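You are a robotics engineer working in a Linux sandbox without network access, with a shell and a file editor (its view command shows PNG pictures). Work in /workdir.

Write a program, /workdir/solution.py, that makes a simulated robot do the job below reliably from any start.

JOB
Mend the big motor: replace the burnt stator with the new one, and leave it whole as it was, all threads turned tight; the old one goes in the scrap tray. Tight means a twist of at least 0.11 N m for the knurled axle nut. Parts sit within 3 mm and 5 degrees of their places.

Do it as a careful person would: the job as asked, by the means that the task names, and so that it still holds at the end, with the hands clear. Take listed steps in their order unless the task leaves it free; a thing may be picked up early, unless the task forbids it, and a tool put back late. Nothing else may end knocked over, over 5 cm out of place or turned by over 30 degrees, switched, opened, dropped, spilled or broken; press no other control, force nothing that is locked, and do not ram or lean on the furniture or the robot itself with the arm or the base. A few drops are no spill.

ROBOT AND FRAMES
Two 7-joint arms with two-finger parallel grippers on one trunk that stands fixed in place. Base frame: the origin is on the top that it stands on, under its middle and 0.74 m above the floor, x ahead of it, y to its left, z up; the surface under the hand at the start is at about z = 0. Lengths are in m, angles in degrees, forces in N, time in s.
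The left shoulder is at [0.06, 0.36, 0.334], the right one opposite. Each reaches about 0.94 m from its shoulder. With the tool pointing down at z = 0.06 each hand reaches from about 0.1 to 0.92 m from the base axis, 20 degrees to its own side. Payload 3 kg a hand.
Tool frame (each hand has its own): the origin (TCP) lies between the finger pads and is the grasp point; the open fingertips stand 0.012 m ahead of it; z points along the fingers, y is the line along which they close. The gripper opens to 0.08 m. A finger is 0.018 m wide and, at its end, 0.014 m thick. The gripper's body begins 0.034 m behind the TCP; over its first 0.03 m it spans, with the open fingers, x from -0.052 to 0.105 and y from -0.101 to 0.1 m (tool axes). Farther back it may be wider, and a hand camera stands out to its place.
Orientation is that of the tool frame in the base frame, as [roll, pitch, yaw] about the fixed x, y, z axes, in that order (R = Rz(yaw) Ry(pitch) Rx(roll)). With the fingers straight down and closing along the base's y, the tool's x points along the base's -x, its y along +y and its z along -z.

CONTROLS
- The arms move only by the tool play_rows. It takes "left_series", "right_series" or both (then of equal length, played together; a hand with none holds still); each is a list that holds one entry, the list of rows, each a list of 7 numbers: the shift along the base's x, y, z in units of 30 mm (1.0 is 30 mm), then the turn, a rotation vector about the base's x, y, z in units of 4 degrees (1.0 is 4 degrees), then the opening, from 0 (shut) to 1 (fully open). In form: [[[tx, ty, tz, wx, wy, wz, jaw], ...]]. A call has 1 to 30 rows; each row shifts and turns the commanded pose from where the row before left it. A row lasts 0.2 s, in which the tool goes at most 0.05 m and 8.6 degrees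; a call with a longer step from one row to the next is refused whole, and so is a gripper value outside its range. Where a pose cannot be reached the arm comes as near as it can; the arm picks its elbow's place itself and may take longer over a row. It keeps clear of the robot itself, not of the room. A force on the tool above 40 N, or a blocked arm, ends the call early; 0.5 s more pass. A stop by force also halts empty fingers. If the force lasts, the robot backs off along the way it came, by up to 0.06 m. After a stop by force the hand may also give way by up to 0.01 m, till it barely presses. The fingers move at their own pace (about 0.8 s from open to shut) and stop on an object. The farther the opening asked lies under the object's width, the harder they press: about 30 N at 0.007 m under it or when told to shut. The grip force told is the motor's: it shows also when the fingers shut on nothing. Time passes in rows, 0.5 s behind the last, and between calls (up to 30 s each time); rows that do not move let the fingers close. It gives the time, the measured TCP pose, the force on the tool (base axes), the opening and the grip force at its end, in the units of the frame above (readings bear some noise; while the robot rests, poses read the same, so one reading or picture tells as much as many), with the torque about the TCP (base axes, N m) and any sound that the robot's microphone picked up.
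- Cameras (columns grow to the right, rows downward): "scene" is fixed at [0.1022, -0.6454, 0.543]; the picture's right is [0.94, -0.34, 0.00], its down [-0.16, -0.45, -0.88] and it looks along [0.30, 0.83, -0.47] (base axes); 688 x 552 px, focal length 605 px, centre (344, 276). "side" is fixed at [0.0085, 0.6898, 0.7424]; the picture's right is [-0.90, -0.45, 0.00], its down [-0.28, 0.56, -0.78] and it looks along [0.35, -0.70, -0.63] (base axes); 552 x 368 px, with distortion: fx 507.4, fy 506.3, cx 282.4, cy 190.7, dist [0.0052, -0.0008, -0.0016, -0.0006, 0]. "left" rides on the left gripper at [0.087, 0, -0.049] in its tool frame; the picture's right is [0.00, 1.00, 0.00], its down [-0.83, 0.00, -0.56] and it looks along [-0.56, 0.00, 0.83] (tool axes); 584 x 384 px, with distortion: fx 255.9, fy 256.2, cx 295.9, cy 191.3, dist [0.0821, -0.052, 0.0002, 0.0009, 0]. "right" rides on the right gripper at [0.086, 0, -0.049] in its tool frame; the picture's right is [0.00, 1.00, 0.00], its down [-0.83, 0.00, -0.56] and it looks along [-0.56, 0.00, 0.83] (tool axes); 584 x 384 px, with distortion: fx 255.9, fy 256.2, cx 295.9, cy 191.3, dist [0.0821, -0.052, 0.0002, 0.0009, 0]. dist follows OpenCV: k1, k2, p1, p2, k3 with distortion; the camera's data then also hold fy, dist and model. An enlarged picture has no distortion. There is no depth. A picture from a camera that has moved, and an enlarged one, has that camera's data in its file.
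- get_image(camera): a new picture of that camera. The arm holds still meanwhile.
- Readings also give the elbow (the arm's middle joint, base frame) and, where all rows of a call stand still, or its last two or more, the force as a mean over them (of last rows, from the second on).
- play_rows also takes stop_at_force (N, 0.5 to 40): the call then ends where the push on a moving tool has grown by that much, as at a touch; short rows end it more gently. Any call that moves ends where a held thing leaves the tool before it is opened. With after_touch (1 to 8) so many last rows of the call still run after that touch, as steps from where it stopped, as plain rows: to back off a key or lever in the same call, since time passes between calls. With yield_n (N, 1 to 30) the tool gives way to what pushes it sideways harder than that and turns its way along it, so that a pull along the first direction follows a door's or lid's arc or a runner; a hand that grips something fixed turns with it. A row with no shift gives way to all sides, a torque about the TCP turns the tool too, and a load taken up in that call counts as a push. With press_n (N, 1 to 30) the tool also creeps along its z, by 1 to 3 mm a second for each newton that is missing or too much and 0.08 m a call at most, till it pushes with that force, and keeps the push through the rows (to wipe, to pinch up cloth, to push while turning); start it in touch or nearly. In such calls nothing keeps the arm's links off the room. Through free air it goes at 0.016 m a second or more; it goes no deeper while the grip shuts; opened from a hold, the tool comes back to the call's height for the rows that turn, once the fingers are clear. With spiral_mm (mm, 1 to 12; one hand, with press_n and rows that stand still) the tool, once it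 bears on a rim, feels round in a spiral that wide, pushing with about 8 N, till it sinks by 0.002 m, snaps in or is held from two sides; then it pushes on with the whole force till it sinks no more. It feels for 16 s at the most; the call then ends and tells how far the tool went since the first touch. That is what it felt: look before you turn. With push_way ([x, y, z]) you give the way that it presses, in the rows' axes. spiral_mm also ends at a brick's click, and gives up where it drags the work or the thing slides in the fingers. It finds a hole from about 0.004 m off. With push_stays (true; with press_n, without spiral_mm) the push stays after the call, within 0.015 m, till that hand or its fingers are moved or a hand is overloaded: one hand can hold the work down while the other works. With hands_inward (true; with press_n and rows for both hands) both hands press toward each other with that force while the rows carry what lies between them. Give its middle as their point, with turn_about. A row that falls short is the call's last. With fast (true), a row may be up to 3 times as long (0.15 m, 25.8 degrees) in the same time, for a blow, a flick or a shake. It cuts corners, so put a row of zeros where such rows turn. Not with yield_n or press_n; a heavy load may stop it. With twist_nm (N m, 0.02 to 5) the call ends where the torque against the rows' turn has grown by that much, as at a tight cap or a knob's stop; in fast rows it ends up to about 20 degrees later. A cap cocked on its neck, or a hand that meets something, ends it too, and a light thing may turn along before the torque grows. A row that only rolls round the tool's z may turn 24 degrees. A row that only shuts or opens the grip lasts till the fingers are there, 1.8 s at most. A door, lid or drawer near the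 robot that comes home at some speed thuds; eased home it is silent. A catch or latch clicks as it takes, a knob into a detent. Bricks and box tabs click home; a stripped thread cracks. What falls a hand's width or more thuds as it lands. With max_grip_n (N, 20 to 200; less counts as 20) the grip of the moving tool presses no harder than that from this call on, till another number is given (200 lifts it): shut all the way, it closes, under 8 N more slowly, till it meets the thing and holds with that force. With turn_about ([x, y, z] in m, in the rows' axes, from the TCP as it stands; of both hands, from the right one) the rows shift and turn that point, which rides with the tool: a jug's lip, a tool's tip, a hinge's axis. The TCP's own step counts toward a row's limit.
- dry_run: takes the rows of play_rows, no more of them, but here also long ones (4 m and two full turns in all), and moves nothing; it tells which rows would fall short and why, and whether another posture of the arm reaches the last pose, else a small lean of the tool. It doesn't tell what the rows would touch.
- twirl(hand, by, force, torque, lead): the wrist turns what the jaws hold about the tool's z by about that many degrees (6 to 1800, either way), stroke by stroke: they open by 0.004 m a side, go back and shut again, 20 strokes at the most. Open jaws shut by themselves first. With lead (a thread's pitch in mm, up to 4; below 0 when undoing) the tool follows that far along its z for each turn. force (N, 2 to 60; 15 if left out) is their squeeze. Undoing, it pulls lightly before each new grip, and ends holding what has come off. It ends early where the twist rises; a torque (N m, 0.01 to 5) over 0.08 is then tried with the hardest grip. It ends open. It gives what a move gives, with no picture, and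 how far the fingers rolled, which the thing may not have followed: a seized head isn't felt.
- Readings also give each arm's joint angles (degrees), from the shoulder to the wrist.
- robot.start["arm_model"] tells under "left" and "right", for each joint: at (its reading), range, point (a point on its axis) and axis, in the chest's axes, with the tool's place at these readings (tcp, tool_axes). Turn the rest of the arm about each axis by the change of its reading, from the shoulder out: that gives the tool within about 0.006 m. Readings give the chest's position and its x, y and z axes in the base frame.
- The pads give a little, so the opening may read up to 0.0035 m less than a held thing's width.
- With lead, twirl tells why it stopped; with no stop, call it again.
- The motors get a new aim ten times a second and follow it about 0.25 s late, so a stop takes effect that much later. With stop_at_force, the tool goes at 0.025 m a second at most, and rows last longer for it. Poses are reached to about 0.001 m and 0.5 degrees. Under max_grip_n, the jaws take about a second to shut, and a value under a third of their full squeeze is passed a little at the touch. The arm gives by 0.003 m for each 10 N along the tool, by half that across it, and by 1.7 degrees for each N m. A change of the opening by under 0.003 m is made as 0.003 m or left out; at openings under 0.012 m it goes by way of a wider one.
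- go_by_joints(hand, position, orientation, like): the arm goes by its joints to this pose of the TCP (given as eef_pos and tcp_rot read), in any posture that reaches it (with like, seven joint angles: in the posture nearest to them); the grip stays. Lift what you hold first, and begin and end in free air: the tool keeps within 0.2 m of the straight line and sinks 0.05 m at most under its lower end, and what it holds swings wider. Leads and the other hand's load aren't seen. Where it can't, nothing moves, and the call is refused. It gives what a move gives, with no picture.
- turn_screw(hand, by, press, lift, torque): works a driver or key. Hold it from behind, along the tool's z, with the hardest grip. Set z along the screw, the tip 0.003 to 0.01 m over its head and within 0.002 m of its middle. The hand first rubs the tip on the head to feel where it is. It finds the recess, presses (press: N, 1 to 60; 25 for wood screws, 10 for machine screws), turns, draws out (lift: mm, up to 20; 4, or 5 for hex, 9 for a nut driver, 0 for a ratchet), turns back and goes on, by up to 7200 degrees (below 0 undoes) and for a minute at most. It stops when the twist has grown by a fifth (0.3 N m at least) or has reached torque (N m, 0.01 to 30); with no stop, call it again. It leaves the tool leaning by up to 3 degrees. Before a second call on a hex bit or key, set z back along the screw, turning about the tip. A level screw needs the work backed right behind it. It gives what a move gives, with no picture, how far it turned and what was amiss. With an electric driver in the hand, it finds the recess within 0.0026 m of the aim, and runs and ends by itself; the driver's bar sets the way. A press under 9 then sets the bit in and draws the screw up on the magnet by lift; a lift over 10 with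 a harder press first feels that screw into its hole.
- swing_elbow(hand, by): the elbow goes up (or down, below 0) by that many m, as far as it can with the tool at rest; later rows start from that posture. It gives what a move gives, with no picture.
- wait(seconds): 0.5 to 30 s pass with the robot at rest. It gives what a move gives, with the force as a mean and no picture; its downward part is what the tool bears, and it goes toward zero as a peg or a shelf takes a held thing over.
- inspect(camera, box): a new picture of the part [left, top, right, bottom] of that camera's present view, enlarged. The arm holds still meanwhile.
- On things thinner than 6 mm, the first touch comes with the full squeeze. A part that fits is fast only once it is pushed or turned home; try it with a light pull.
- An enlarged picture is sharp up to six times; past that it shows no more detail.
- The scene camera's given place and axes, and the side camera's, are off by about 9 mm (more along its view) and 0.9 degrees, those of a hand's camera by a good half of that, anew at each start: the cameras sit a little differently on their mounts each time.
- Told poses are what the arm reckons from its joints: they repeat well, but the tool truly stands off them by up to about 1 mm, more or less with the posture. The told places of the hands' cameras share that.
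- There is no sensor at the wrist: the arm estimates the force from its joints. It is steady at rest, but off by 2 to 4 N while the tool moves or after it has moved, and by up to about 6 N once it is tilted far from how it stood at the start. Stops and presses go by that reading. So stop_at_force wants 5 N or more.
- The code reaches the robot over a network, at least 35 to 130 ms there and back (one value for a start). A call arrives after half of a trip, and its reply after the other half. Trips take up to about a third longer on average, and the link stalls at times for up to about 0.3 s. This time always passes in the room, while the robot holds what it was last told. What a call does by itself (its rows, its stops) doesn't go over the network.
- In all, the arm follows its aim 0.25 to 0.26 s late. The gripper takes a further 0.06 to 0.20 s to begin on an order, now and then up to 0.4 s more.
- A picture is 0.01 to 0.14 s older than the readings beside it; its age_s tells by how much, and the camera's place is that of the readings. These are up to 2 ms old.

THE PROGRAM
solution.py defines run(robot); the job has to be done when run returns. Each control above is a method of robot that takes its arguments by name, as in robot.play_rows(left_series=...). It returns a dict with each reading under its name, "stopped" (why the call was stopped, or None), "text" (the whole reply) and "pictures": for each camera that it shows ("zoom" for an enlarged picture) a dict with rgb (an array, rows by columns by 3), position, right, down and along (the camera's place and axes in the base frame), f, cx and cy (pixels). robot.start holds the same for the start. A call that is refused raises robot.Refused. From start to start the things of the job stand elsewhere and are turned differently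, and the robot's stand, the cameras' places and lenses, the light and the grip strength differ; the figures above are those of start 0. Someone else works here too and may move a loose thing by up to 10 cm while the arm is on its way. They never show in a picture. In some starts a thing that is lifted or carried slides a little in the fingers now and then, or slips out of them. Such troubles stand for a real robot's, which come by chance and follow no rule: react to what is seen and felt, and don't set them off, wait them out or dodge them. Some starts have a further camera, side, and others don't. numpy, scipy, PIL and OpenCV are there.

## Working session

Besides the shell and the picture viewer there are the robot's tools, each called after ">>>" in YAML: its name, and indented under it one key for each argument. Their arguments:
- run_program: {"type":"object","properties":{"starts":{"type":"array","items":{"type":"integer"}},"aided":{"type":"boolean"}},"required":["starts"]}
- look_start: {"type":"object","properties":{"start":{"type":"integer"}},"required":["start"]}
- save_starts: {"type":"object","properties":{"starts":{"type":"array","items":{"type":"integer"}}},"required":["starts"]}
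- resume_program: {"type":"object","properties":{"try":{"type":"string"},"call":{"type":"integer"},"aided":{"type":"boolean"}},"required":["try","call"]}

Start 0 reads:
clock: 0.0
left_eef_pos: [0.4096, 0.4186, 0.3853]
left_tcp_rot: [179.8, 0.1, 180.0]
left_ft_force: [0.0, 0.0, 0.0]
left_moment: [0.0, 0.0, 0.0]
left_finger_gap: 0.08
left_grip_force: 0.1
left_joint angles: [-7.5, -37.0, -1.6, 145.5, -1.2, 71.4, -8.5]
left_elbow: [-0.063, 0.346, 0.6361]
right_eef_pos: [0.484, 0.0299, 0.3702]
right_tcp_rot: [-180.0, 0.0, -179.9]
right_ft_force: [0.0, 0.0, 0.0]
right_moment: [0.0, 0.0, 0.0]
right_finger_gap: 0.08
right_grip_force: 0.2
right_joint angles: [37.6, 3.4, 5.1, 108.6, -0.3, 68.0, 42.8]
right_elbow: [0.1361, -0.293, 0.645]
chest position: [-0.0001, -0.0001, 0.3339]
chest axes: [[1.0, 0.0004, 0.0], [-0.0004, 1.0, 0.0], [0.0, 0.0, 1.0]]
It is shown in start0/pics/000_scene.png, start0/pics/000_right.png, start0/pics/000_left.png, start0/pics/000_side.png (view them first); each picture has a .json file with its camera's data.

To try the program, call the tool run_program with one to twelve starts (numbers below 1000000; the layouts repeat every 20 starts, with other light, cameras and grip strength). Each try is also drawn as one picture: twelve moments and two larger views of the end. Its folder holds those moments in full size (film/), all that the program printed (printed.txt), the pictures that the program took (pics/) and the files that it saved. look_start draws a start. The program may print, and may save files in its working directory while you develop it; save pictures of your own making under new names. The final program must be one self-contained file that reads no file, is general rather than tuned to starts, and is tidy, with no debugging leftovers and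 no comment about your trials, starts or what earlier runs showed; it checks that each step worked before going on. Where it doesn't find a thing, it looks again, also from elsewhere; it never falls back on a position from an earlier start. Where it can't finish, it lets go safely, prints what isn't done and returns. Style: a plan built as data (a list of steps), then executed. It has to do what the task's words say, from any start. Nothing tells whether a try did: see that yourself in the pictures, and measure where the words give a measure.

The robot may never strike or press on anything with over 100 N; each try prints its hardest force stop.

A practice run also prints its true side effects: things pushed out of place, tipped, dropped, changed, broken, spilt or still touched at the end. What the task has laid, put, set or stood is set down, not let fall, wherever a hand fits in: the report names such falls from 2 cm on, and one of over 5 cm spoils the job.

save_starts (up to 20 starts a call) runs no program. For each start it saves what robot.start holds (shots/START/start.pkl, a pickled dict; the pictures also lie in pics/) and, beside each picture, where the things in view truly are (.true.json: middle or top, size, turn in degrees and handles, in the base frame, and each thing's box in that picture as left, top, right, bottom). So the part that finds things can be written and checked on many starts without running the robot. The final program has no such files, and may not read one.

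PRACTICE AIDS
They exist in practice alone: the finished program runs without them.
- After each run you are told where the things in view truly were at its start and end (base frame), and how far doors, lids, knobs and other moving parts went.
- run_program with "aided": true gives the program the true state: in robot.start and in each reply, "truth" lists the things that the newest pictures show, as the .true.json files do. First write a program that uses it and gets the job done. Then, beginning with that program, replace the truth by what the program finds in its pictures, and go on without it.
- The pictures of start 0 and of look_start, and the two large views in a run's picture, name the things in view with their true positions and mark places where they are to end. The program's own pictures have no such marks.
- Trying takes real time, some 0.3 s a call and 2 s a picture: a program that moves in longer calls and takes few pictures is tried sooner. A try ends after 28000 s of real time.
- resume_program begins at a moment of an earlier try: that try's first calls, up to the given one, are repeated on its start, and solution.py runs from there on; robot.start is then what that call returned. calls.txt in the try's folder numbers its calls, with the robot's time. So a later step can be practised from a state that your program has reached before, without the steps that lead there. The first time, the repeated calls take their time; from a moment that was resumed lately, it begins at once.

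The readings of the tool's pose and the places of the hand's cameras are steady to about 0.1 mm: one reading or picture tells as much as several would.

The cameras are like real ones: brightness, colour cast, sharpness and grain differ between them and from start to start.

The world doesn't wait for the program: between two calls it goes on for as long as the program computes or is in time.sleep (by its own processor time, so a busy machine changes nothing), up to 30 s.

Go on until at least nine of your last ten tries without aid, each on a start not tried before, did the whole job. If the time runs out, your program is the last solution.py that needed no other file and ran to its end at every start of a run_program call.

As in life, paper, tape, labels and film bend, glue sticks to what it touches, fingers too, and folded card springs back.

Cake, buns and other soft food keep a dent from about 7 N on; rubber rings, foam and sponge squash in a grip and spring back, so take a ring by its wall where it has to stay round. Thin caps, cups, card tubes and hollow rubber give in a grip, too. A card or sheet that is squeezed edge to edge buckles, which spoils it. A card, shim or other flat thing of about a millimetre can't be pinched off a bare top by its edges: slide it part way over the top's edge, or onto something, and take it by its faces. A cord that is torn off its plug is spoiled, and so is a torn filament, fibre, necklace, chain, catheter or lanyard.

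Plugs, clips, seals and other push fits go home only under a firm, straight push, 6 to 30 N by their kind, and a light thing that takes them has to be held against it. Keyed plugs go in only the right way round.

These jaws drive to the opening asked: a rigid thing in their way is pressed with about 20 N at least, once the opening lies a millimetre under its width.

```bash
cd /workdir; ls -laR . | head -60; for f in start0/pics/*.json; do echo $f; cat $f; echo; done; nproc; free -g; python3 -V
```

```text
.:
total 16
drwxr-xr-x  4 agent agent 4096 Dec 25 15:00 .
drwxr-xr-x 22 root  root  4096 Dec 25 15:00 ..
drwxr-xr-x  2 agent agent 4096 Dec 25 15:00 pics
drwxr-xr-x  3 agent agent 4096 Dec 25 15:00 start0

./pics:
total 8
drwxr-xr-x 2 agent agent 4096 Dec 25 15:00 .
drwxr-xr-x 4 agent agent 4096 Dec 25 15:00 ..

./start0:
total 12
drwxr-xr-x 3 agent agent 4096 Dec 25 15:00 .
drwxr-xr-x 4 agent agent 4096 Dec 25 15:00 ..
drwxr-xr-x 2 agent agent 4096 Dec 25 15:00 pics

./start0/pics:
total 1444
drwxr-xr-x 2 agent agent   4096 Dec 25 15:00 .
drwxr-xr-x 3 agent agent   4096 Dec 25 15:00 ..
-rw-r--r-- 1 agent agent    272 Jan  1  1970 000_left.json
-rw-r--r-- 1 agent agent 325941 Jan  1  1970 000_left.png
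-rw-r--r-- 1 agent agent    272 Jan  1  1970 000_right.json
-rw-r--r-- 1 agent agent 248832 Jan  1  1970 000_right.png
-rw-r--r-- 1 agent agent    198 Jan  1  1970 000_scene.json
-rw-r--r-- 1 agent agent 588490 Jan  1  1970 000_scene.png
-rw-r--r-- 1 agent agent    276 Jan  1  1970 000_side.json
-rw-r--r-- 1 agent agent 286409 Jan  1  1970 000_side.png
start0/pics/000_left.json
{"position": [0.3235, 0.4182, 0.4339], "right": [0.0019, 1.0, 0.0039], "down": [0.8267, -0.0038, 0.5627], "along": [0.5627, 0.0022, -0.8267], "f": 255.9, "cx": 295.9, "cy": 191.3, "fy": 256.2, "dist": [0.0821, -0.052, 0.0002, 0.0009, 0], "model": "radial", "age_s": 0.019}
start0/pics/000_right.json
{"position": [0.3985, 0.0301, 0.4192], "right": [0.0003, 1.0, 0.0008], "down": [0.8273, -0.0008, 0.5619], "along": [0.5619, 0.0005, -0.8273], "f": 255.9, "cx": 295.9, "cy": 191.3, "fy": 256.2, "dist": [0.0821, -0.052, 0.0002, 0.0009, 0], "model": "radial", "age_s": 0.016}
start0/pics/000_scene.json
{"position": [0.1022, -0.6454, 0.543], "right": [0.9409, -0.3388, 0.0], "down": [-0.1608, -0.4466, -0.8801], "along": [0.2982, 0.8281, -0.4747], "f": 605.2, "cx": 344.0, "cy": 276.0, "age_s": 0.057}
start0/pics/000_side.json
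{"position": [0.0085, 0.6898, 0.7424], "right": [-0.8954, -0.4454, 0.0], "down": [-0.28, 0.563, -0.7776], "along": [0.3463, -0.6962, -0.6288], "f": 507.4, "cx": 282.4, "cy": 190.7, "fy": 506.3, "dist": [0.0052, -0.0008, -0.0016, -0.0006, 0], "model": "radial", "age_s": 0.052}
2
               total        used        free      shared  buff/cache   available
Mem:               3           0           3           0           0           3
Swap:              0           0           0
Python 3.13.15
```

View /workdir/start0/pics/000_scene.png

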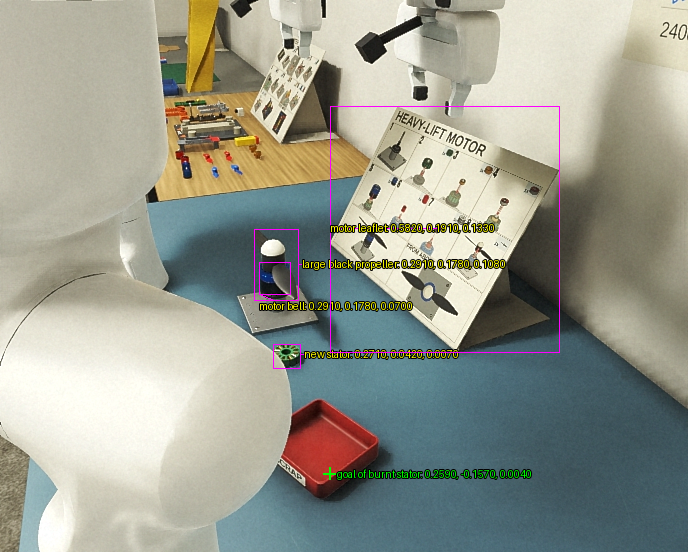

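View /workdir/start0/pics/000_right.png

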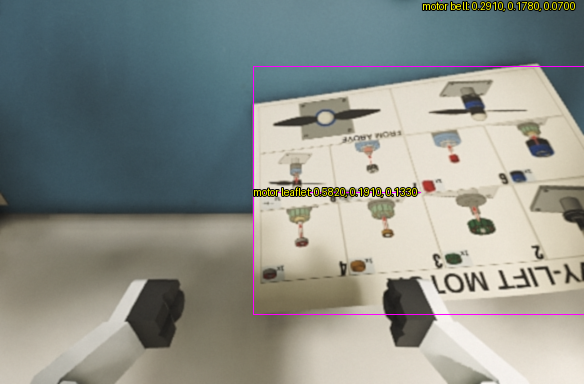

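View /workdir/start0/pics/000_left.png

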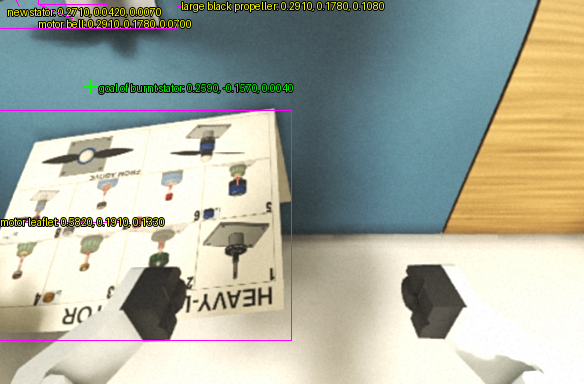

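View /workdir/start0/pics/000_side.png

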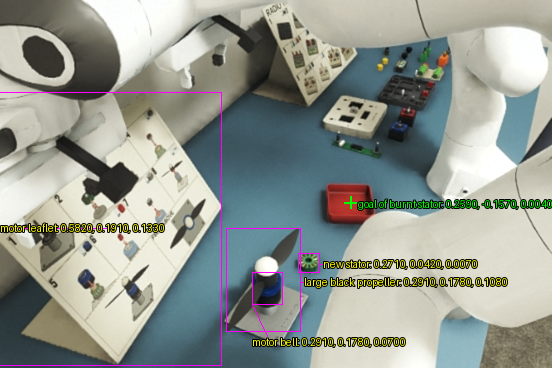

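>>> save_starts:
  starts: [0,1,2,3,4,5,6,7,8,9,10,11,12,13,14,15,16,17,18,19]

```text
shots/0: start.pkl, pics/000_scene.true.json, pics/000_right.true.json, pics/000_left.true.json, pics/000_side.true.json
shots/1: start.pkl, pics/000_scene.true.json, pics/000_right.true.json, pics/000_left.true.json, pics/000_side.true.json
shots/2: start.pkl, pics/000_scene.true.json, pics/000_right.true.json, pics/000_left.true.json, pics/000_side.true.json
shots/3: start.pkl, pics/000_scene.true.json, pics/000_right.true.json, pics/000_left.true.json, pics/000_side.true.json
shots/4: start.pkl, pics/000_scene.true.json, pics/000_right.true.json, pics/000_left.true.json, pics/000_side.true.json
shots/5: start.pkl, pics/000_scene.true.json, pics/000_right.true.json, pics/000_left.true.json, pics/000_side.true.json
shots/6: start.pkl, pics/000_scene.true.json, pics/000_right.true.json, pics/000_left.true.json, pics/000_side.true.json
shots/7: start.pkl, pics/000_scene.true.json, pics/000_right.true.json, pics/000_left.true.json, pics/000_side.true.json
shots/8: start.pkl, pics/000_scene.true.json, pics/000_right.true.json, pics/000_left.true.json, pics/000_side.true.json
shots/9: start.pkl, pics/000_scene.true.json, pics/000_right.true.json, pics/000_left.true.json, pics/000_side.true.json
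shots/10: start.pkl, pics/000_scene.true.json, pics/000_right.true.json, pics/000_left.true.json, pics/000_side.true.json
shots/11: start.pkl, pics/000_scene.true.json, pics/000_right.true.json, pics/000_left.true.json, pics/000_side.true.json
shots/12: start.pkl, pics/000_scene.true.json, pics/000_right.true.json, pics/000_left.true.json, pics/000_side.true.json
shots/13: start.pkl, pics/000_scene.true.json, pics/000_right.true.json, pics/000_left.true.json, pics/000_side.true.json
shots/14: start.pkl, pics/000_scene.true.json, pics/000_right.true.json, pics/000_left.true.json, pics/000_side.true.json
shots/15: start.pkl, pics/000_scene.true.json, pics/000_right.true.json, pics/000_left.true.json, pics/000_side.true.json
shots/16: start.pkl, pics/000_scene.true.json, pics/000_right.true.json, pics/000_left.true.json, pics/000_side.true.json
shots/17: start.pkl, pics/000_scene.true.json, pics/000_right.true.json, pics/000_left.true.json, pics/000_side.true.json
shots/18: start.pkl, pics/000_scene.true.json, pics/000_right.true.json, pics/000_left.true.json, pics/000_side.true.json
shots/19: start.pkl, pics/000_scene.true.json, pics/000_right.true.json, pics/000_left.true.json, pics/000_side.true.json
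```

```bash
cd /workdir; ls -R shots | head -40; ls pics | head; cat shots/0/pics/*.true.json 2>/dev/null | head -100
```

```text
shots:
0
1
10
11
12
13
14
15
16
17
18
19
2
3
4
5
6
7
8
9

shots/0:
pics
start.pkl

shots/0/pics:
000_left.json
000_left.png
000_left.true.json
000_right.json
000_right.png
000_right.true.json
000_scene.json
000_scene.png
000_scene.true.json
000_side.json
000_side.png
000_side.true.json

{"time_s": 0.0, "things": [{"name": "new stator", "centre": [0.271, 0.042, 0.007], "size": [0.041, 0.041, 0.014], "yaw": 165.0, "tilt": 0, "foot_top_z": [0.0, 0.014], "box": [7, -43, 32, -15]}, {"name": "motor bell", "centre": [0.291, 0.178, 0.07], "size": [0.05, 0.05, 0.04], "yaw": -90.0, "tilt": 0, "foot_top_z": [0.05, 0.09], "box": [38, -62, 107, 4]}, {"name": "large black propeller", "centre": [0.291, 0.178, 0.108], "size": [0.254, 0.038, 0.047], "yaw": -90.0, "tilt": 0, "foot_top_z": [0.085, 0.132], "box": [-16, -67, 177, 28]}, {"name": "lift scrap", "top": [0.259, -0.157, 0.004], "size": [0.104, 0.094], "yaw": -65.0}, {"name": "motor leaflet", "centre": [0.582, 0.191, 0.133], "size": [0.42, 0.193, 0.265], "yaw": -82.0, "tilt": 0, "foot_top_z": [0.0, 0.265], "box": [-32, 110, 291, 340]}]}{"time_s": 0.0, "things": [{"name": "new stator", "centre": [0.271, 0.042, 0.007], "size": [0.041, 0.041, 0.014], "yaw": 165.0, "tilt": 0, "foot_top_z": [0.0, 0.014]}, {"name": "motor bell", "centre": [0.291, 0.178, 0.07], "size": [0.05, 0.05, 0.04], "yaw": -90.0, "tilt": 0, "foot_top_z": [0.05, 0.09], "box": [422, -93, 461, -80]}, {"name": "large black propeller", "centre": [0.291, 0.178, 0.108], "size": [0.254, 0.038, 0.047], "yaw": -90.0, "tilt": 0, "foot_top_z": [0.085, 0.132]}, {"name": "lift scrap", "top": [0.259, -0.157, 0.004], "size": [0.104, 0.094], "yaw": -65.0},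 {"name": "motor leaflet", "centre": [0.582, 0.191, 0.133], "size": [0.42, 0.193, 0.265], "yaw": -82.0, "tilt": 0, "foot_top_z": [0.0, 0.265], "box": [253, 66, 636, 314]}]}{"time_s": 0.0, "things": [{"name": "new stator", "centre": [0.271, 0.042, 0.007], "size": [0.041, 0.041, 0.014], "yaw": 165.0, "tilt": 0, "foot_top_z": [0.0, 0.014], "box": [273, 344, 300, 368]}, {"name": "motor bell", "centre": [0.291, 0.178, 0.07], "size": [0.05, 0.05, 0.04], "yaw": -90.0, "tilt": 0, "foot_top_z": [0.05, 0.09], "box": [259, 262, 290, 294]}, {"name": "large black propeller", "centre": [0.291, 0.178, 0.108], "size": [0.254, 0.038, 0.047], "yaw": -90.0, "tilt": 0, "foot_top_z": [0.085, 0.132], "box": [254, 229, 298, 300]}, {"name": "lift scrap", "top": [0.259, -0.157, 0.004], "size": [0.104, 0.094], "yaw": -65.0}, {"name": "motor leaflet", "centre": [0.582, 0.191, 0.133], "size": [0.42, 0.193, 0.265], "yaw": -82.0, "tilt": 0, "foot_top_z": [0.0, 0.265], "box": [330, 106, 559, 352]}]}{"time_s": 0.0, "things": [{"name": "new stator", "centre": [0.271, 0.042, 0.007], "size": [0.041, 0.041, 0.014], "yaw": 165.0, "tilt": 0, "foot_top_z": [0.0, 0.014], "box": [298, 253, 319, 272]}, {"name": "motor bell", "centre": [0.291, 0.178, 0.07], "size": [0.05, 0.05, 0.04], "yaw": -90.0, "tilt": 0, "foot_top_z": [0.05, 0.09], "box": [252, 272, 282, 304]}, {"name": "large black propeller", "centre": [0.291, 0.178, 0.108], "size": [0.254, 0.038, 0.047], "yaw": -90.0, "tilt": 0, "foot_top_z": [0.085, 0.132], "box": [226, 228, 300, 331]}, {"name": "lift scrap", "top": [0.259, -0.157, 0.004], "size": [0.104, 0.094], "yaw": -65.0}, {"name": "motor leaflet", "centre": [0.582, 0.191, 0.133], "size": [0.42, 0.193, 0.265], "yaw": -82.0, "tilt": 0, "foot_top_z": [0.0, 0.265], "box": [-3, 92, 221, 365]}]}
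```

```bash
cd /workdir; cat > dump.py <<'E'
import json,glob,pickle
for s in range(20):
    d={}
    for f in glob.glob(f'shots/{s}/pics/*.true.json'):
        for t in json.load(open(f))['things']:
            d[t['name']]=t
    st=pickle.load(open(f'shots/{s}/start.pkl','rb'))
    print(s, list(st['pictures']), st['left_eef_pos'], st['right_eef_pos'], st['chest position'])
    for k,t in d.items(): print('    ',k,t.get('centre',t.get('top')),t['size'],t['yaw'])
st=pickle.load(open(f'shots/0/start.pkl','rb'))
for k,v in st.items():
    if k!='pictures': print(k,v)
print({k:v for k,v in st['pictures']['left'].items() if k!='rgb'})
E
python3 dump.py
```

```text
0 ['scene', 'right', 'left', 'side'] [0.4096, 0.4186, 0.3853] [0.484, 0.0299, 0.3702] [-0.0001, -0.0001, 0.3339]
     new stator [0.271, 0.042, 0.007] [0.041, 0.041, 0.014] 165.0
     motor bell [0.291, 0.178, 0.07] [0.05, 0.05, 0.04] -90.0
     large black propeller [0.291, 0.178, 0.108] [0.254, 0.038, 0.047] -90.0
     lift scrap [0.259, -0.157, 0.004] [0.104, 0.094] -65.0
     motor leaflet [0.582, 0.191, 0.133] [0.42, 0.193, 0.265] -82.0
1 ['scene', 'right', 'left', 'side'] [0.5422, 0.3305, 0.3503] [0.5537, -0.2144, 0.3709] [0.0001, -0.0, 0.334]
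     new stator [0.31, -0.095, 0.007] [0.041, 0.041, 0.014] 17.0
     motor bell [0.291, 0.078, 0.07] [0.05, 0.05, 0.04] -90.0
     large black propeller [0.291, 0.077, 0.108] [0.254, 0.038, 0.047] -90.0
     lift scrap [0.173, -0.12, 0.004] [0.104, 0.094] -106.0
     motor leaflet [0.59, -0.021, 0.133] [0.42, 0.193, 0.265] -95.0
2 ['scene', 'right', 'left', 'side'] [0.4589, 0.4992, 0.331] [0.4838, 0.0392, 0.3912] [0.0, 0.0, 0.334]
     new stator [0.273, 0.089, 0.007] [0.041, 0.041, 0.014] -86.0
     motor bell [0.291, 0.228, 0.07] [0.05, 0.05, 0.04] -90.0
     large black propeller [0.291, 0.228, 0.108] [0.254, 0.038, 0.047] -90.0
     lift scrap [0.368, 0.02, 0.004] [0.104, 0.094] -90.0
     motor leaflet [0.491, 0.321, 0.133] [0.42, 0.193, 0.265] -99.0
     scrap tray [0.368, 0.02, 0.014] [0.11, 0.1, 0.028] -90.0
3 ['scene', 'right', 'left', 'side'] [0.4695, 0.3368, 0.3759] [0.4837, -0.0342, 0.4133] [-0.0001, -0.0001, 0.334]
     new stator [0.183, -0.047, 0.007] [0.041, 0.041, 0.014] -156.0
     motor bell [0.241, 0.128, 0.07] [0.05, 0.05, 0.04] -90.0
     large black propeller [0.241, 0.127, 0.108] [0.254, 0.038, 0.047] -90.0
     lift scrap [0.17, -0.157, 0.004] [0.104, 0.094] -78.0
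     motor leaflet [0.539, 0.212, 0.133] [0.42, 0.193, 0.265] -96.0
4 ['scene', 'right', 'left', 'side'] [0.4431, 0.5043, 0.3603] [0.4826, 0.0492, 0.3691] [0.0001, 0.0, 0.334]
     new stator [0.374, 0.044, 0.007] [0.041, 0.041, 0.014] 27.0
     motor bell [0.291, 0.178, 0.07] [0.05, 0.05, 0.04] -90.0
     large black propeller [0.291, 0.178, 0.108] [0.254, 0.038, 0.047] -90.0
     lift scrap [0.19, 0.036, 0.004] [0.104, 0.094] 67.0
     motor leaflet [0.574, 0.272, 0.133] [0.42, 0.193, 0.265] -97.0
5 ['scene', 'right', 'left', 'side'] [0.5091, 0.471, 0.3167] [0.5779, -0.0379, 0.3394] [0.0, 0.0, 0.334]
     new stator [0.27, 0.046, 0.007] [0.041, 0.041, 0.014] -171.0
     motor bell [0.291, 0.178, 0.07] [0.05, 0.05, 0.04] -90.0
     large black propeller [0.291, 0.177, 0.108] [0.254, 0.038, 0.047] -90.0
     lift scrap [0.254, -0.089, 0.004] [0.104, 0.094] -124.0
     motor leaflet [0.494, 0.169, 0.133] [0.42, 0.193, 0.265] -95.0
6 ['scene', 'right', 'left', 'side'] [0.3491, 0.5263, 0.3565] [0.578, 0.0303, 0.346] [-0.0001, 0.0001, 0.334]
     new stator [0.098, -0.04, 0.007] [0.041, 0.041, 0.014] -47.0
     motor bell [0.191, 0.178, 0.07] [0.05, 0.05, 0.04] -90.0
     large black propeller [0.191, 0.178, 0.108] [0.254, 0.038, 0.047] -90.0
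     lift scrap [0.225, -0.014, 0.004] [0.104, 0.094] -84.0
     motor leaflet [0.432, 0.133, 0.133] [0.42, 0.193, 0.265] -81.0
7 ['scene', 'right', 'left', 'side'] [0.5811, 0.3484, 0.3846] [0.5025, -0.124, 0.4002] [0.0001, 0.0001, 0.334]
     new stator [0.246, 0.199, 0.007] [0.041, 0.041, 0.014] -68.0
     motor bell [0.291, 0.078, 0.07] [0.05, 0.05, 0.04] -90.0
     large black propeller [0.291, 0.077, 0.108] [0.254, 0.038, 0.047] -90.0
     lift scrap [0.291, -0.17, 0.004] [0.104, 0.094] 78.0
     motor leaflet [0.561, 0.057, 0.133] [0.42, 0.193, 0.265] -110.0
     scrap tray [0.291, -0.17, 0.014] [0.11, 0.1, 0.028] 78.0
8 ['scene', 'right', 'left', 'side'] [0.3941, 0.5448, 0.386] [0.5396, 0.0986, 0.3542] [-0.0001, -0.0001, 0.334]
     new stator [0.214, 0.053, 0.007] [0.041, 0.041, 0.014] 58.0
     motor bell [0.241, 0.228, 0.07] [0.05, 0.05, 0.04] -90.0
     large black propeller [0.241, 0.227, 0.108] [0.254, 0.038, 0.047] -90.0
     lift scrap [0.188, -0.075, 0.004] [0.104, 0.094] -75.0
     motor leaflet [0.506, 0.09, 0.133] [0.42, 0.193, 0.265] -107.0
9 ['scene', 'right', 'left', 'side'] [0.3758, 0.3786, 0.4043] [0.5998, -0.0655, 0.3377] [-0.0001, -0.0001, 0.3341]
     new stator [0.133, 0.058, 0.007] [0.041, 0.041, 0.014] 41.0
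     motor bell [0.241, 0.128, 0.07] [0.05, 0.05, 0.04] -90.0
     large black propeller [0.241, 0.127, 0.108] [0.254, 0.038, 0.047] -90.0
     lift scrap [0.294, -0.111, 0.004] [0.104, 0.094] 75.0
     motor leaflet [0.543, 0.171, 0.133] [0.42, 0.193, 0.265] -85.0
10 ['scene', 'right', 'left', 'side'] [0.4717, 0.4055, 0.3652] [0.5555, -0.0648, 0.3434] [0.0, 0.0001, 0.334]
     new stator [0.197, 0.014, 0.007] [0.041, 0.041, 0.014] 17.0
     motor bell [0.241, 0.128, 0.07] [0.05, 0.05, 0.04] -90.0
     large black propeller [0.241, 0.127, 0.108] [0.254, 0.038, 0.047] -90.0
     lift scrap [0.339, -0.14, 0.004] [0.104, 0.094] -79.0
     motor leaflet [0.52, 0.211, 0.133] [0.42, 0.193, 0.265] -81.0
     scrap tray [0.339, -0.14, 0.014] [0.11, 0.1, 0.028] -79.0
11 ['scene', 'right', 'left', 'side'] [0.5069, 0.4409, 0.3076] [0.4791, -0.0757, 0.3907] [-0.0002, 0.0001, 0.3341]
     new stator [0.112, -0.069, 0.007] [0.041, 0.041, 0.014] 47.0
     motor bell [0.241, 0.128, 0.07] [0.05, 0.05, 0.04] -90.0
     large black propeller [0.241, 0.127, 0.108] [0.254, 0.038, 0.047] -90.0
     lift scrap [0.222, -0.124, 0.004] [0.104, 0.094] -87.0
     motor leaflet [0.493, 0.248, 0.133] [0.42, 0.193, 0.265] -104.0
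12 ['scene', 'right', 'left', 'side'] [0.4193, 0.5247, 0.3435] [0.5573, -0.0145, 0.3094] [-0.0001, 0.0, 0.334]
     new stator [0.33, 0.057, 0.007] [0.041, 0.041, 0.014] 31.0
     motor bell [0.241, 0.178, 0.07] [0.05, 0.05, 0.04] -90.0
     large black propeller [0.241, 0.177, 0.108] [0.254, 0.038, 0.047] -90.0
     lift scrap [0.268, -0.074, 0.004] [0.104, 0.094] -133.0
     motor leaflet [0.536, 0.159, 0.133] [0.42, 0.193, 0.265] -85.0
     scrap tray [0.268, -0.074, 0.014] [0.11, 0.1, 0.028] -133.0
13 ['scene', 'right', 'left', 'side'] [0.5447, 0.3448, 0.3196] [0.4826, -0.0476, 0.4122] [-0.0002, -0.0001, 0.334]
     new stator [0.26, -0.054, 0.007] [0.041, 0.041, 0.014] -130.0
     motor bell [0.241, 0.128, 0.07] [0.05, 0.05, 0.04] -90.0
     large black propeller [0.241, 0.127, 0.108] [0.254, 0.038, 0.047] -90.0
     lift scrap [0.232, -0.175, 0.004] [0.104, 0.094] -113.0
     motor leaflet [0.519, 0.175, 0.133] [0.42, 0.193, 0.265] -95.0
14 ['scene', 'right', 'left', 'side'] [0.4536, 0.4946, 0.3855] [0.5732, -0.3597, 0.3858] [-0.0, 0.0002, 0.334]
     new stator [0.186, 0.064, 0.007] [0.041, 0.041, 0.014] -61.0
     motor bell [0.191, 0.228, 0.07] [0.05, 0.05, 0.04] -90.0
     large black propeller [0.191, 0.227, 0.108] [0.254, 0.038, 0.047] -90.0
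     lift scrap [0.237, -0.051, 0.004] [0.104, 0.094] -107.0
     motor leaflet [0.412, 0.321, 0.133] [0.42, 0.193, 0.265] -76.0
15 ['scene', 'right', 'left', 'side'] [0.5104, 0.3256, 0.3773] [0.5395, -0.1301, 0.3787] [0.0, 0.0001, 0.3341]
     new stator [0.124, -0.051, 0.007] [0.041, 0.041, 0.014] 111.0
     motor bell [0.291, 0.128, 0.07] [0.05, 0.05, 0.04] -90.0
     large black propeller [0.291, 0.127, 0.108] [0.254, 0.038, 0.047] -90.0
     lift scrap [0.268, -0.135, 0.004] [0.104, 0.094] -125.0
     motor leaflet [0.547, 0.033, 0.133] [0.42, 0.193, 0.265] -74.0
16 ['scene', 'right', 'left', 'side'] [0.5562, 0.2478, 0.3377] [0.5872, -0.234, 0.3966] [-0.0, -0.0001, 0.334]
     new stator [0.295, -0.088, 0.007] [0.041, 0.041, 0.014] 84.0
     motor bell [0.291, 0.078, 0.07] [0.05, 0.05, 0.04] -90.0
     large black propeller [0.291, 0.077, 0.108] [0.254, 0.038, 0.047] -90.0
     lift scrap [0.158, -0.134, 0.004] [0.104, 0.094] -127.0
     motor leaflet [0.499, 0.112, 0.133] [0.42, 0.193, 0.265] -70.0
17 ['scene', 'right', 'left', 'side'] [0.3372, 0.4656, 0.3741] [0.6022, 0.0796, 0.3297] [0.0001, -0.0, 0.3338]
     new stator [0.124, 0.126, 0.007] [0.041, 0.041, 0.014] -16.0
     motor bell [0.291, 0.278, 0.07] [0.05, 0.05, 0.04] -90.0
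     large black propeller [0.291, 0.278, 0.108] [0.254, 0.038, 0.047] -90.0
     lift scrap [0.234, 0.033, 0.004] [0.104, 0.094] 158.0
     motor leaflet [0.595, 0.194, 0.133] [0.42, 0.193, 0.265] -90.0
18 ['scene', 'right', 'left', 'side'] [0.5244, 0.3219, 0.3983] [0.5388, -0.0721, 0.3564] [-0.0, -0.0001, 0.3338]
     new stator [0.252, -0.138, 0.007] [0.041, 0.041, 0.014] 165.0
     motor bell [0.291, 0.128, 0.07] [0.05, 0.05, 0.04] -90.0
     large black propeller [0.291, 0.127, 0.108] [0.254, 0.038, 0.047] -90.0
     lift scrap [0.355, -0.025, 0.004] [0.104, 0.094] -27.0
     motor leaflet [0.583, -0.012, 0.133] [0.42, 0.193, 0.265] -91.0
     scrap tray [0.355, -0.025, 0.014] [0.11, 0.1, 0.028] -27.0
19 ['scene', 'right', 'left', 'side'] [0.3161, 0.4246, 0.3375] [0.5375, 0.018, 0.4031] [-0.0001, -0.0, 0.334]
     new stator [0.331, 0.057, 0.007] [0.041, 0.041, 0.014] -137.0
     motor bell [0.291, 0.228, 0.07] [0.05, 0.05, 0.04] -90.0
     large black propeller [0.291, 0.227, 0.108] [0.254, 0.038, 0.047] -90.0
     lift scrap [0.168, -0.025, 0.004] [0.104, 0.094] -75.0
     motor leaflet [0.548, 0.256, 0.133] [0.42, 0.193, 0.265] -85.0
stopped None
text clock: 0.0
left_eef_pos: [0.4096, 0.4186, 0.3853]
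left_tcp_rot: [179.8, 0.1, 180.0]
left_ft_force: [0.0, 0.0, 0.0]
left_moment: [0.0, 0.0, 0.0]
left_finger_gap: 0.08
left_grip_force: 0.1
left_joint angles: [-7.5, -37.0, -1.6, 145.5, -1.2, 71.4, -8.5]
left_elbow: [-0.063, 0.346, 0.6361]
right_eef_pos: [0.484, 0.0299, 0.3702]
right_tcp_rot: [-180.0, 0.0, -179.9]
right_ft_force: [0.0, 0.0, 0.0]
right_moment: [0.0, 0.0, 0.0]
right_finger_gap: 0.08
right_grip_force: 0.2
right_joint angles: [37.6, 3.4, 5.1, 108.6, -0.3, 68.0, 42.8]
right_elbow: [0.1361, -0.293, 0.645]
chest position: [-0.0001, -0.0001, 0.3339]
chest axes: [[1.0, 0.0004, 0.0], [-0.0004, 1.0, 0.0], [0.0, 0.0, 1.0]]
clock 0.0
left_eef_pos [0.4096, 0.4186, 0.3853]
left_tcp_rot [179.8, 0.1, 180.0]
left_ft_force [0.0, 0.0, 0.0]
left_moment [0.0, 0.0, 0.0]
left_finger_gap 0.08
left_grip_force 0.1
left_joint angles [-7.5, -37.0, -1.6, 145.5, -1.2, 71.4, -8.5]
left_elbow [-0.063, 0.346, 0.6361]
right_eef_pos [0.484, 0.0299, 0.3702]
right_tcp_rot [-180.0, 0.0, -179.9]
right_ft_force [0.0, 0.0, 0.0]
right_moment [0.0, 0.0, 0.0]
right_finger_gap 0.08
right_grip_force 0.2
right_joint angles [37.6, 3.4, 5.1, 108.6, -0.3, 68.0, 42.8]
right_elbow [0.1361, -0.293, 0.645]
chest position [-0.0001, -0.0001, 0.3339]
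chest axes [[1.0, 0.0004, 0.0], [-0.0004, 1.0, 0.0], [0.0, 0.0, 1.0]]
arm_model {'left': {'at': [-7.53, -36.96, -1.57, 145.49, -1.16, 71.38, -8.47], 'range': [[-164.0, 164.0], [-99.0, 99.0], [-164.0, 164.0], [6.0, 174.0], [-164.0, 164.0], [-33.0, 179.0], [-209.0, 119.0]], 'point': [[0.06, 0.36, 0.0], [0.06, 0.36, 0.0], [-0.1283, 0.3351, 0.2526], [-0.0633, 0.346, 0.3021], [0.3225, 0.4048, 0.2582], [0.3225, 0.4048, 0.2582], [0.4097, 0.418, 0.1514]], 'axis': [[0.0, 0.0, -1.0], [-0.131, 0.9914, 0.0], [0.596, 0.0787, -0.7991], [-0.1526, 0.9882, -0.0165], [-0.9378, -0.1395, 0.318], [-0.1462, 0.9892, 0.0028], [-0.0009, -0.003, 1.0]], 'slides': [False, False, False, False, False, False, False], 'tcp': [0.4098, 0.4183, 0.0514], 'tool_axes': [[-1.0, 0.0011, -0.0009], [0.0011, 1.0, 0.003], [0.0009, 0.003, -1.0]]}, 'right': {'at': [37.61, 3.42, 5.1, 108.59, -0.34, 68.04, 42.79], 'range': [[-164.0, 164.0], [-99.0, 99.0], [-164.0, 164.0], [6.0, 174.0], [-164.0, 164.0], [-33.0, 179.0], [-209.0, 119.0]], 'point': [[0.06, -0.36, 0.0], [0.06, -0.36, 0.0], [0.0749, -0.3485, 0.3155], [0.1355, -0.2926, 0.3106], [0.4196, -0.03, 0.2432], [0.4196, -0.03, 0.2432], [0.4841, 0.0298, 0.1362]], 'axis': [[0.0, 0.0, 1.0], [-0.6102, 0.7922, 0.0], [0.0473, 0.0364, 0.9982], [-0.6781, 0.7349, 0.0053], [0.6801, 0.6302, -0.3746], [-0.6798, 0.7334, -0.0002], [-0.0003, -0.0006, -1.0]], 'slides': [False, False, False, False, False, False, False], 'tcp': [0.4841, 0.0297, 0.0362], 'tool_axes': [[-1.0, -0.0006, 0.0003], [-0.0006, 1.0, -0.0006], [-0.0003, -0.0006, -1.0]]}}
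{'position': array([0.3235, 0.4182, 0.4339]), 'right': array([0.0019, 1.    , 0.0039]), 'down': array([ 0.8267, -0.0038,  0.5627]), 'along': array([ 0.5627,  0.0022, -0.8267]), 'f': 255.9, 'cx': 295.9, 'cy': 191.3, 'fy': 256.2, 'dist': array([ 0.0821, -0.052 ,  0.0002,  0.0009,  0.    ]), 'model': 'radial', 'age_s': 0.019}
```

```bash
cd /workdir; python3 -c "
from PIL import Image
for k in range(2):
    W=Image.new('RGB',(688*3,552*3))
    for i in range(9):
        W.paste(Image.open(f'shots/{1+k*9+i}/pics/000_scene.png'),(688*(i%3),552*(i//3)))
    W.save(f'/tmp/m{k}.png')
"
```

```text
(no output)
```

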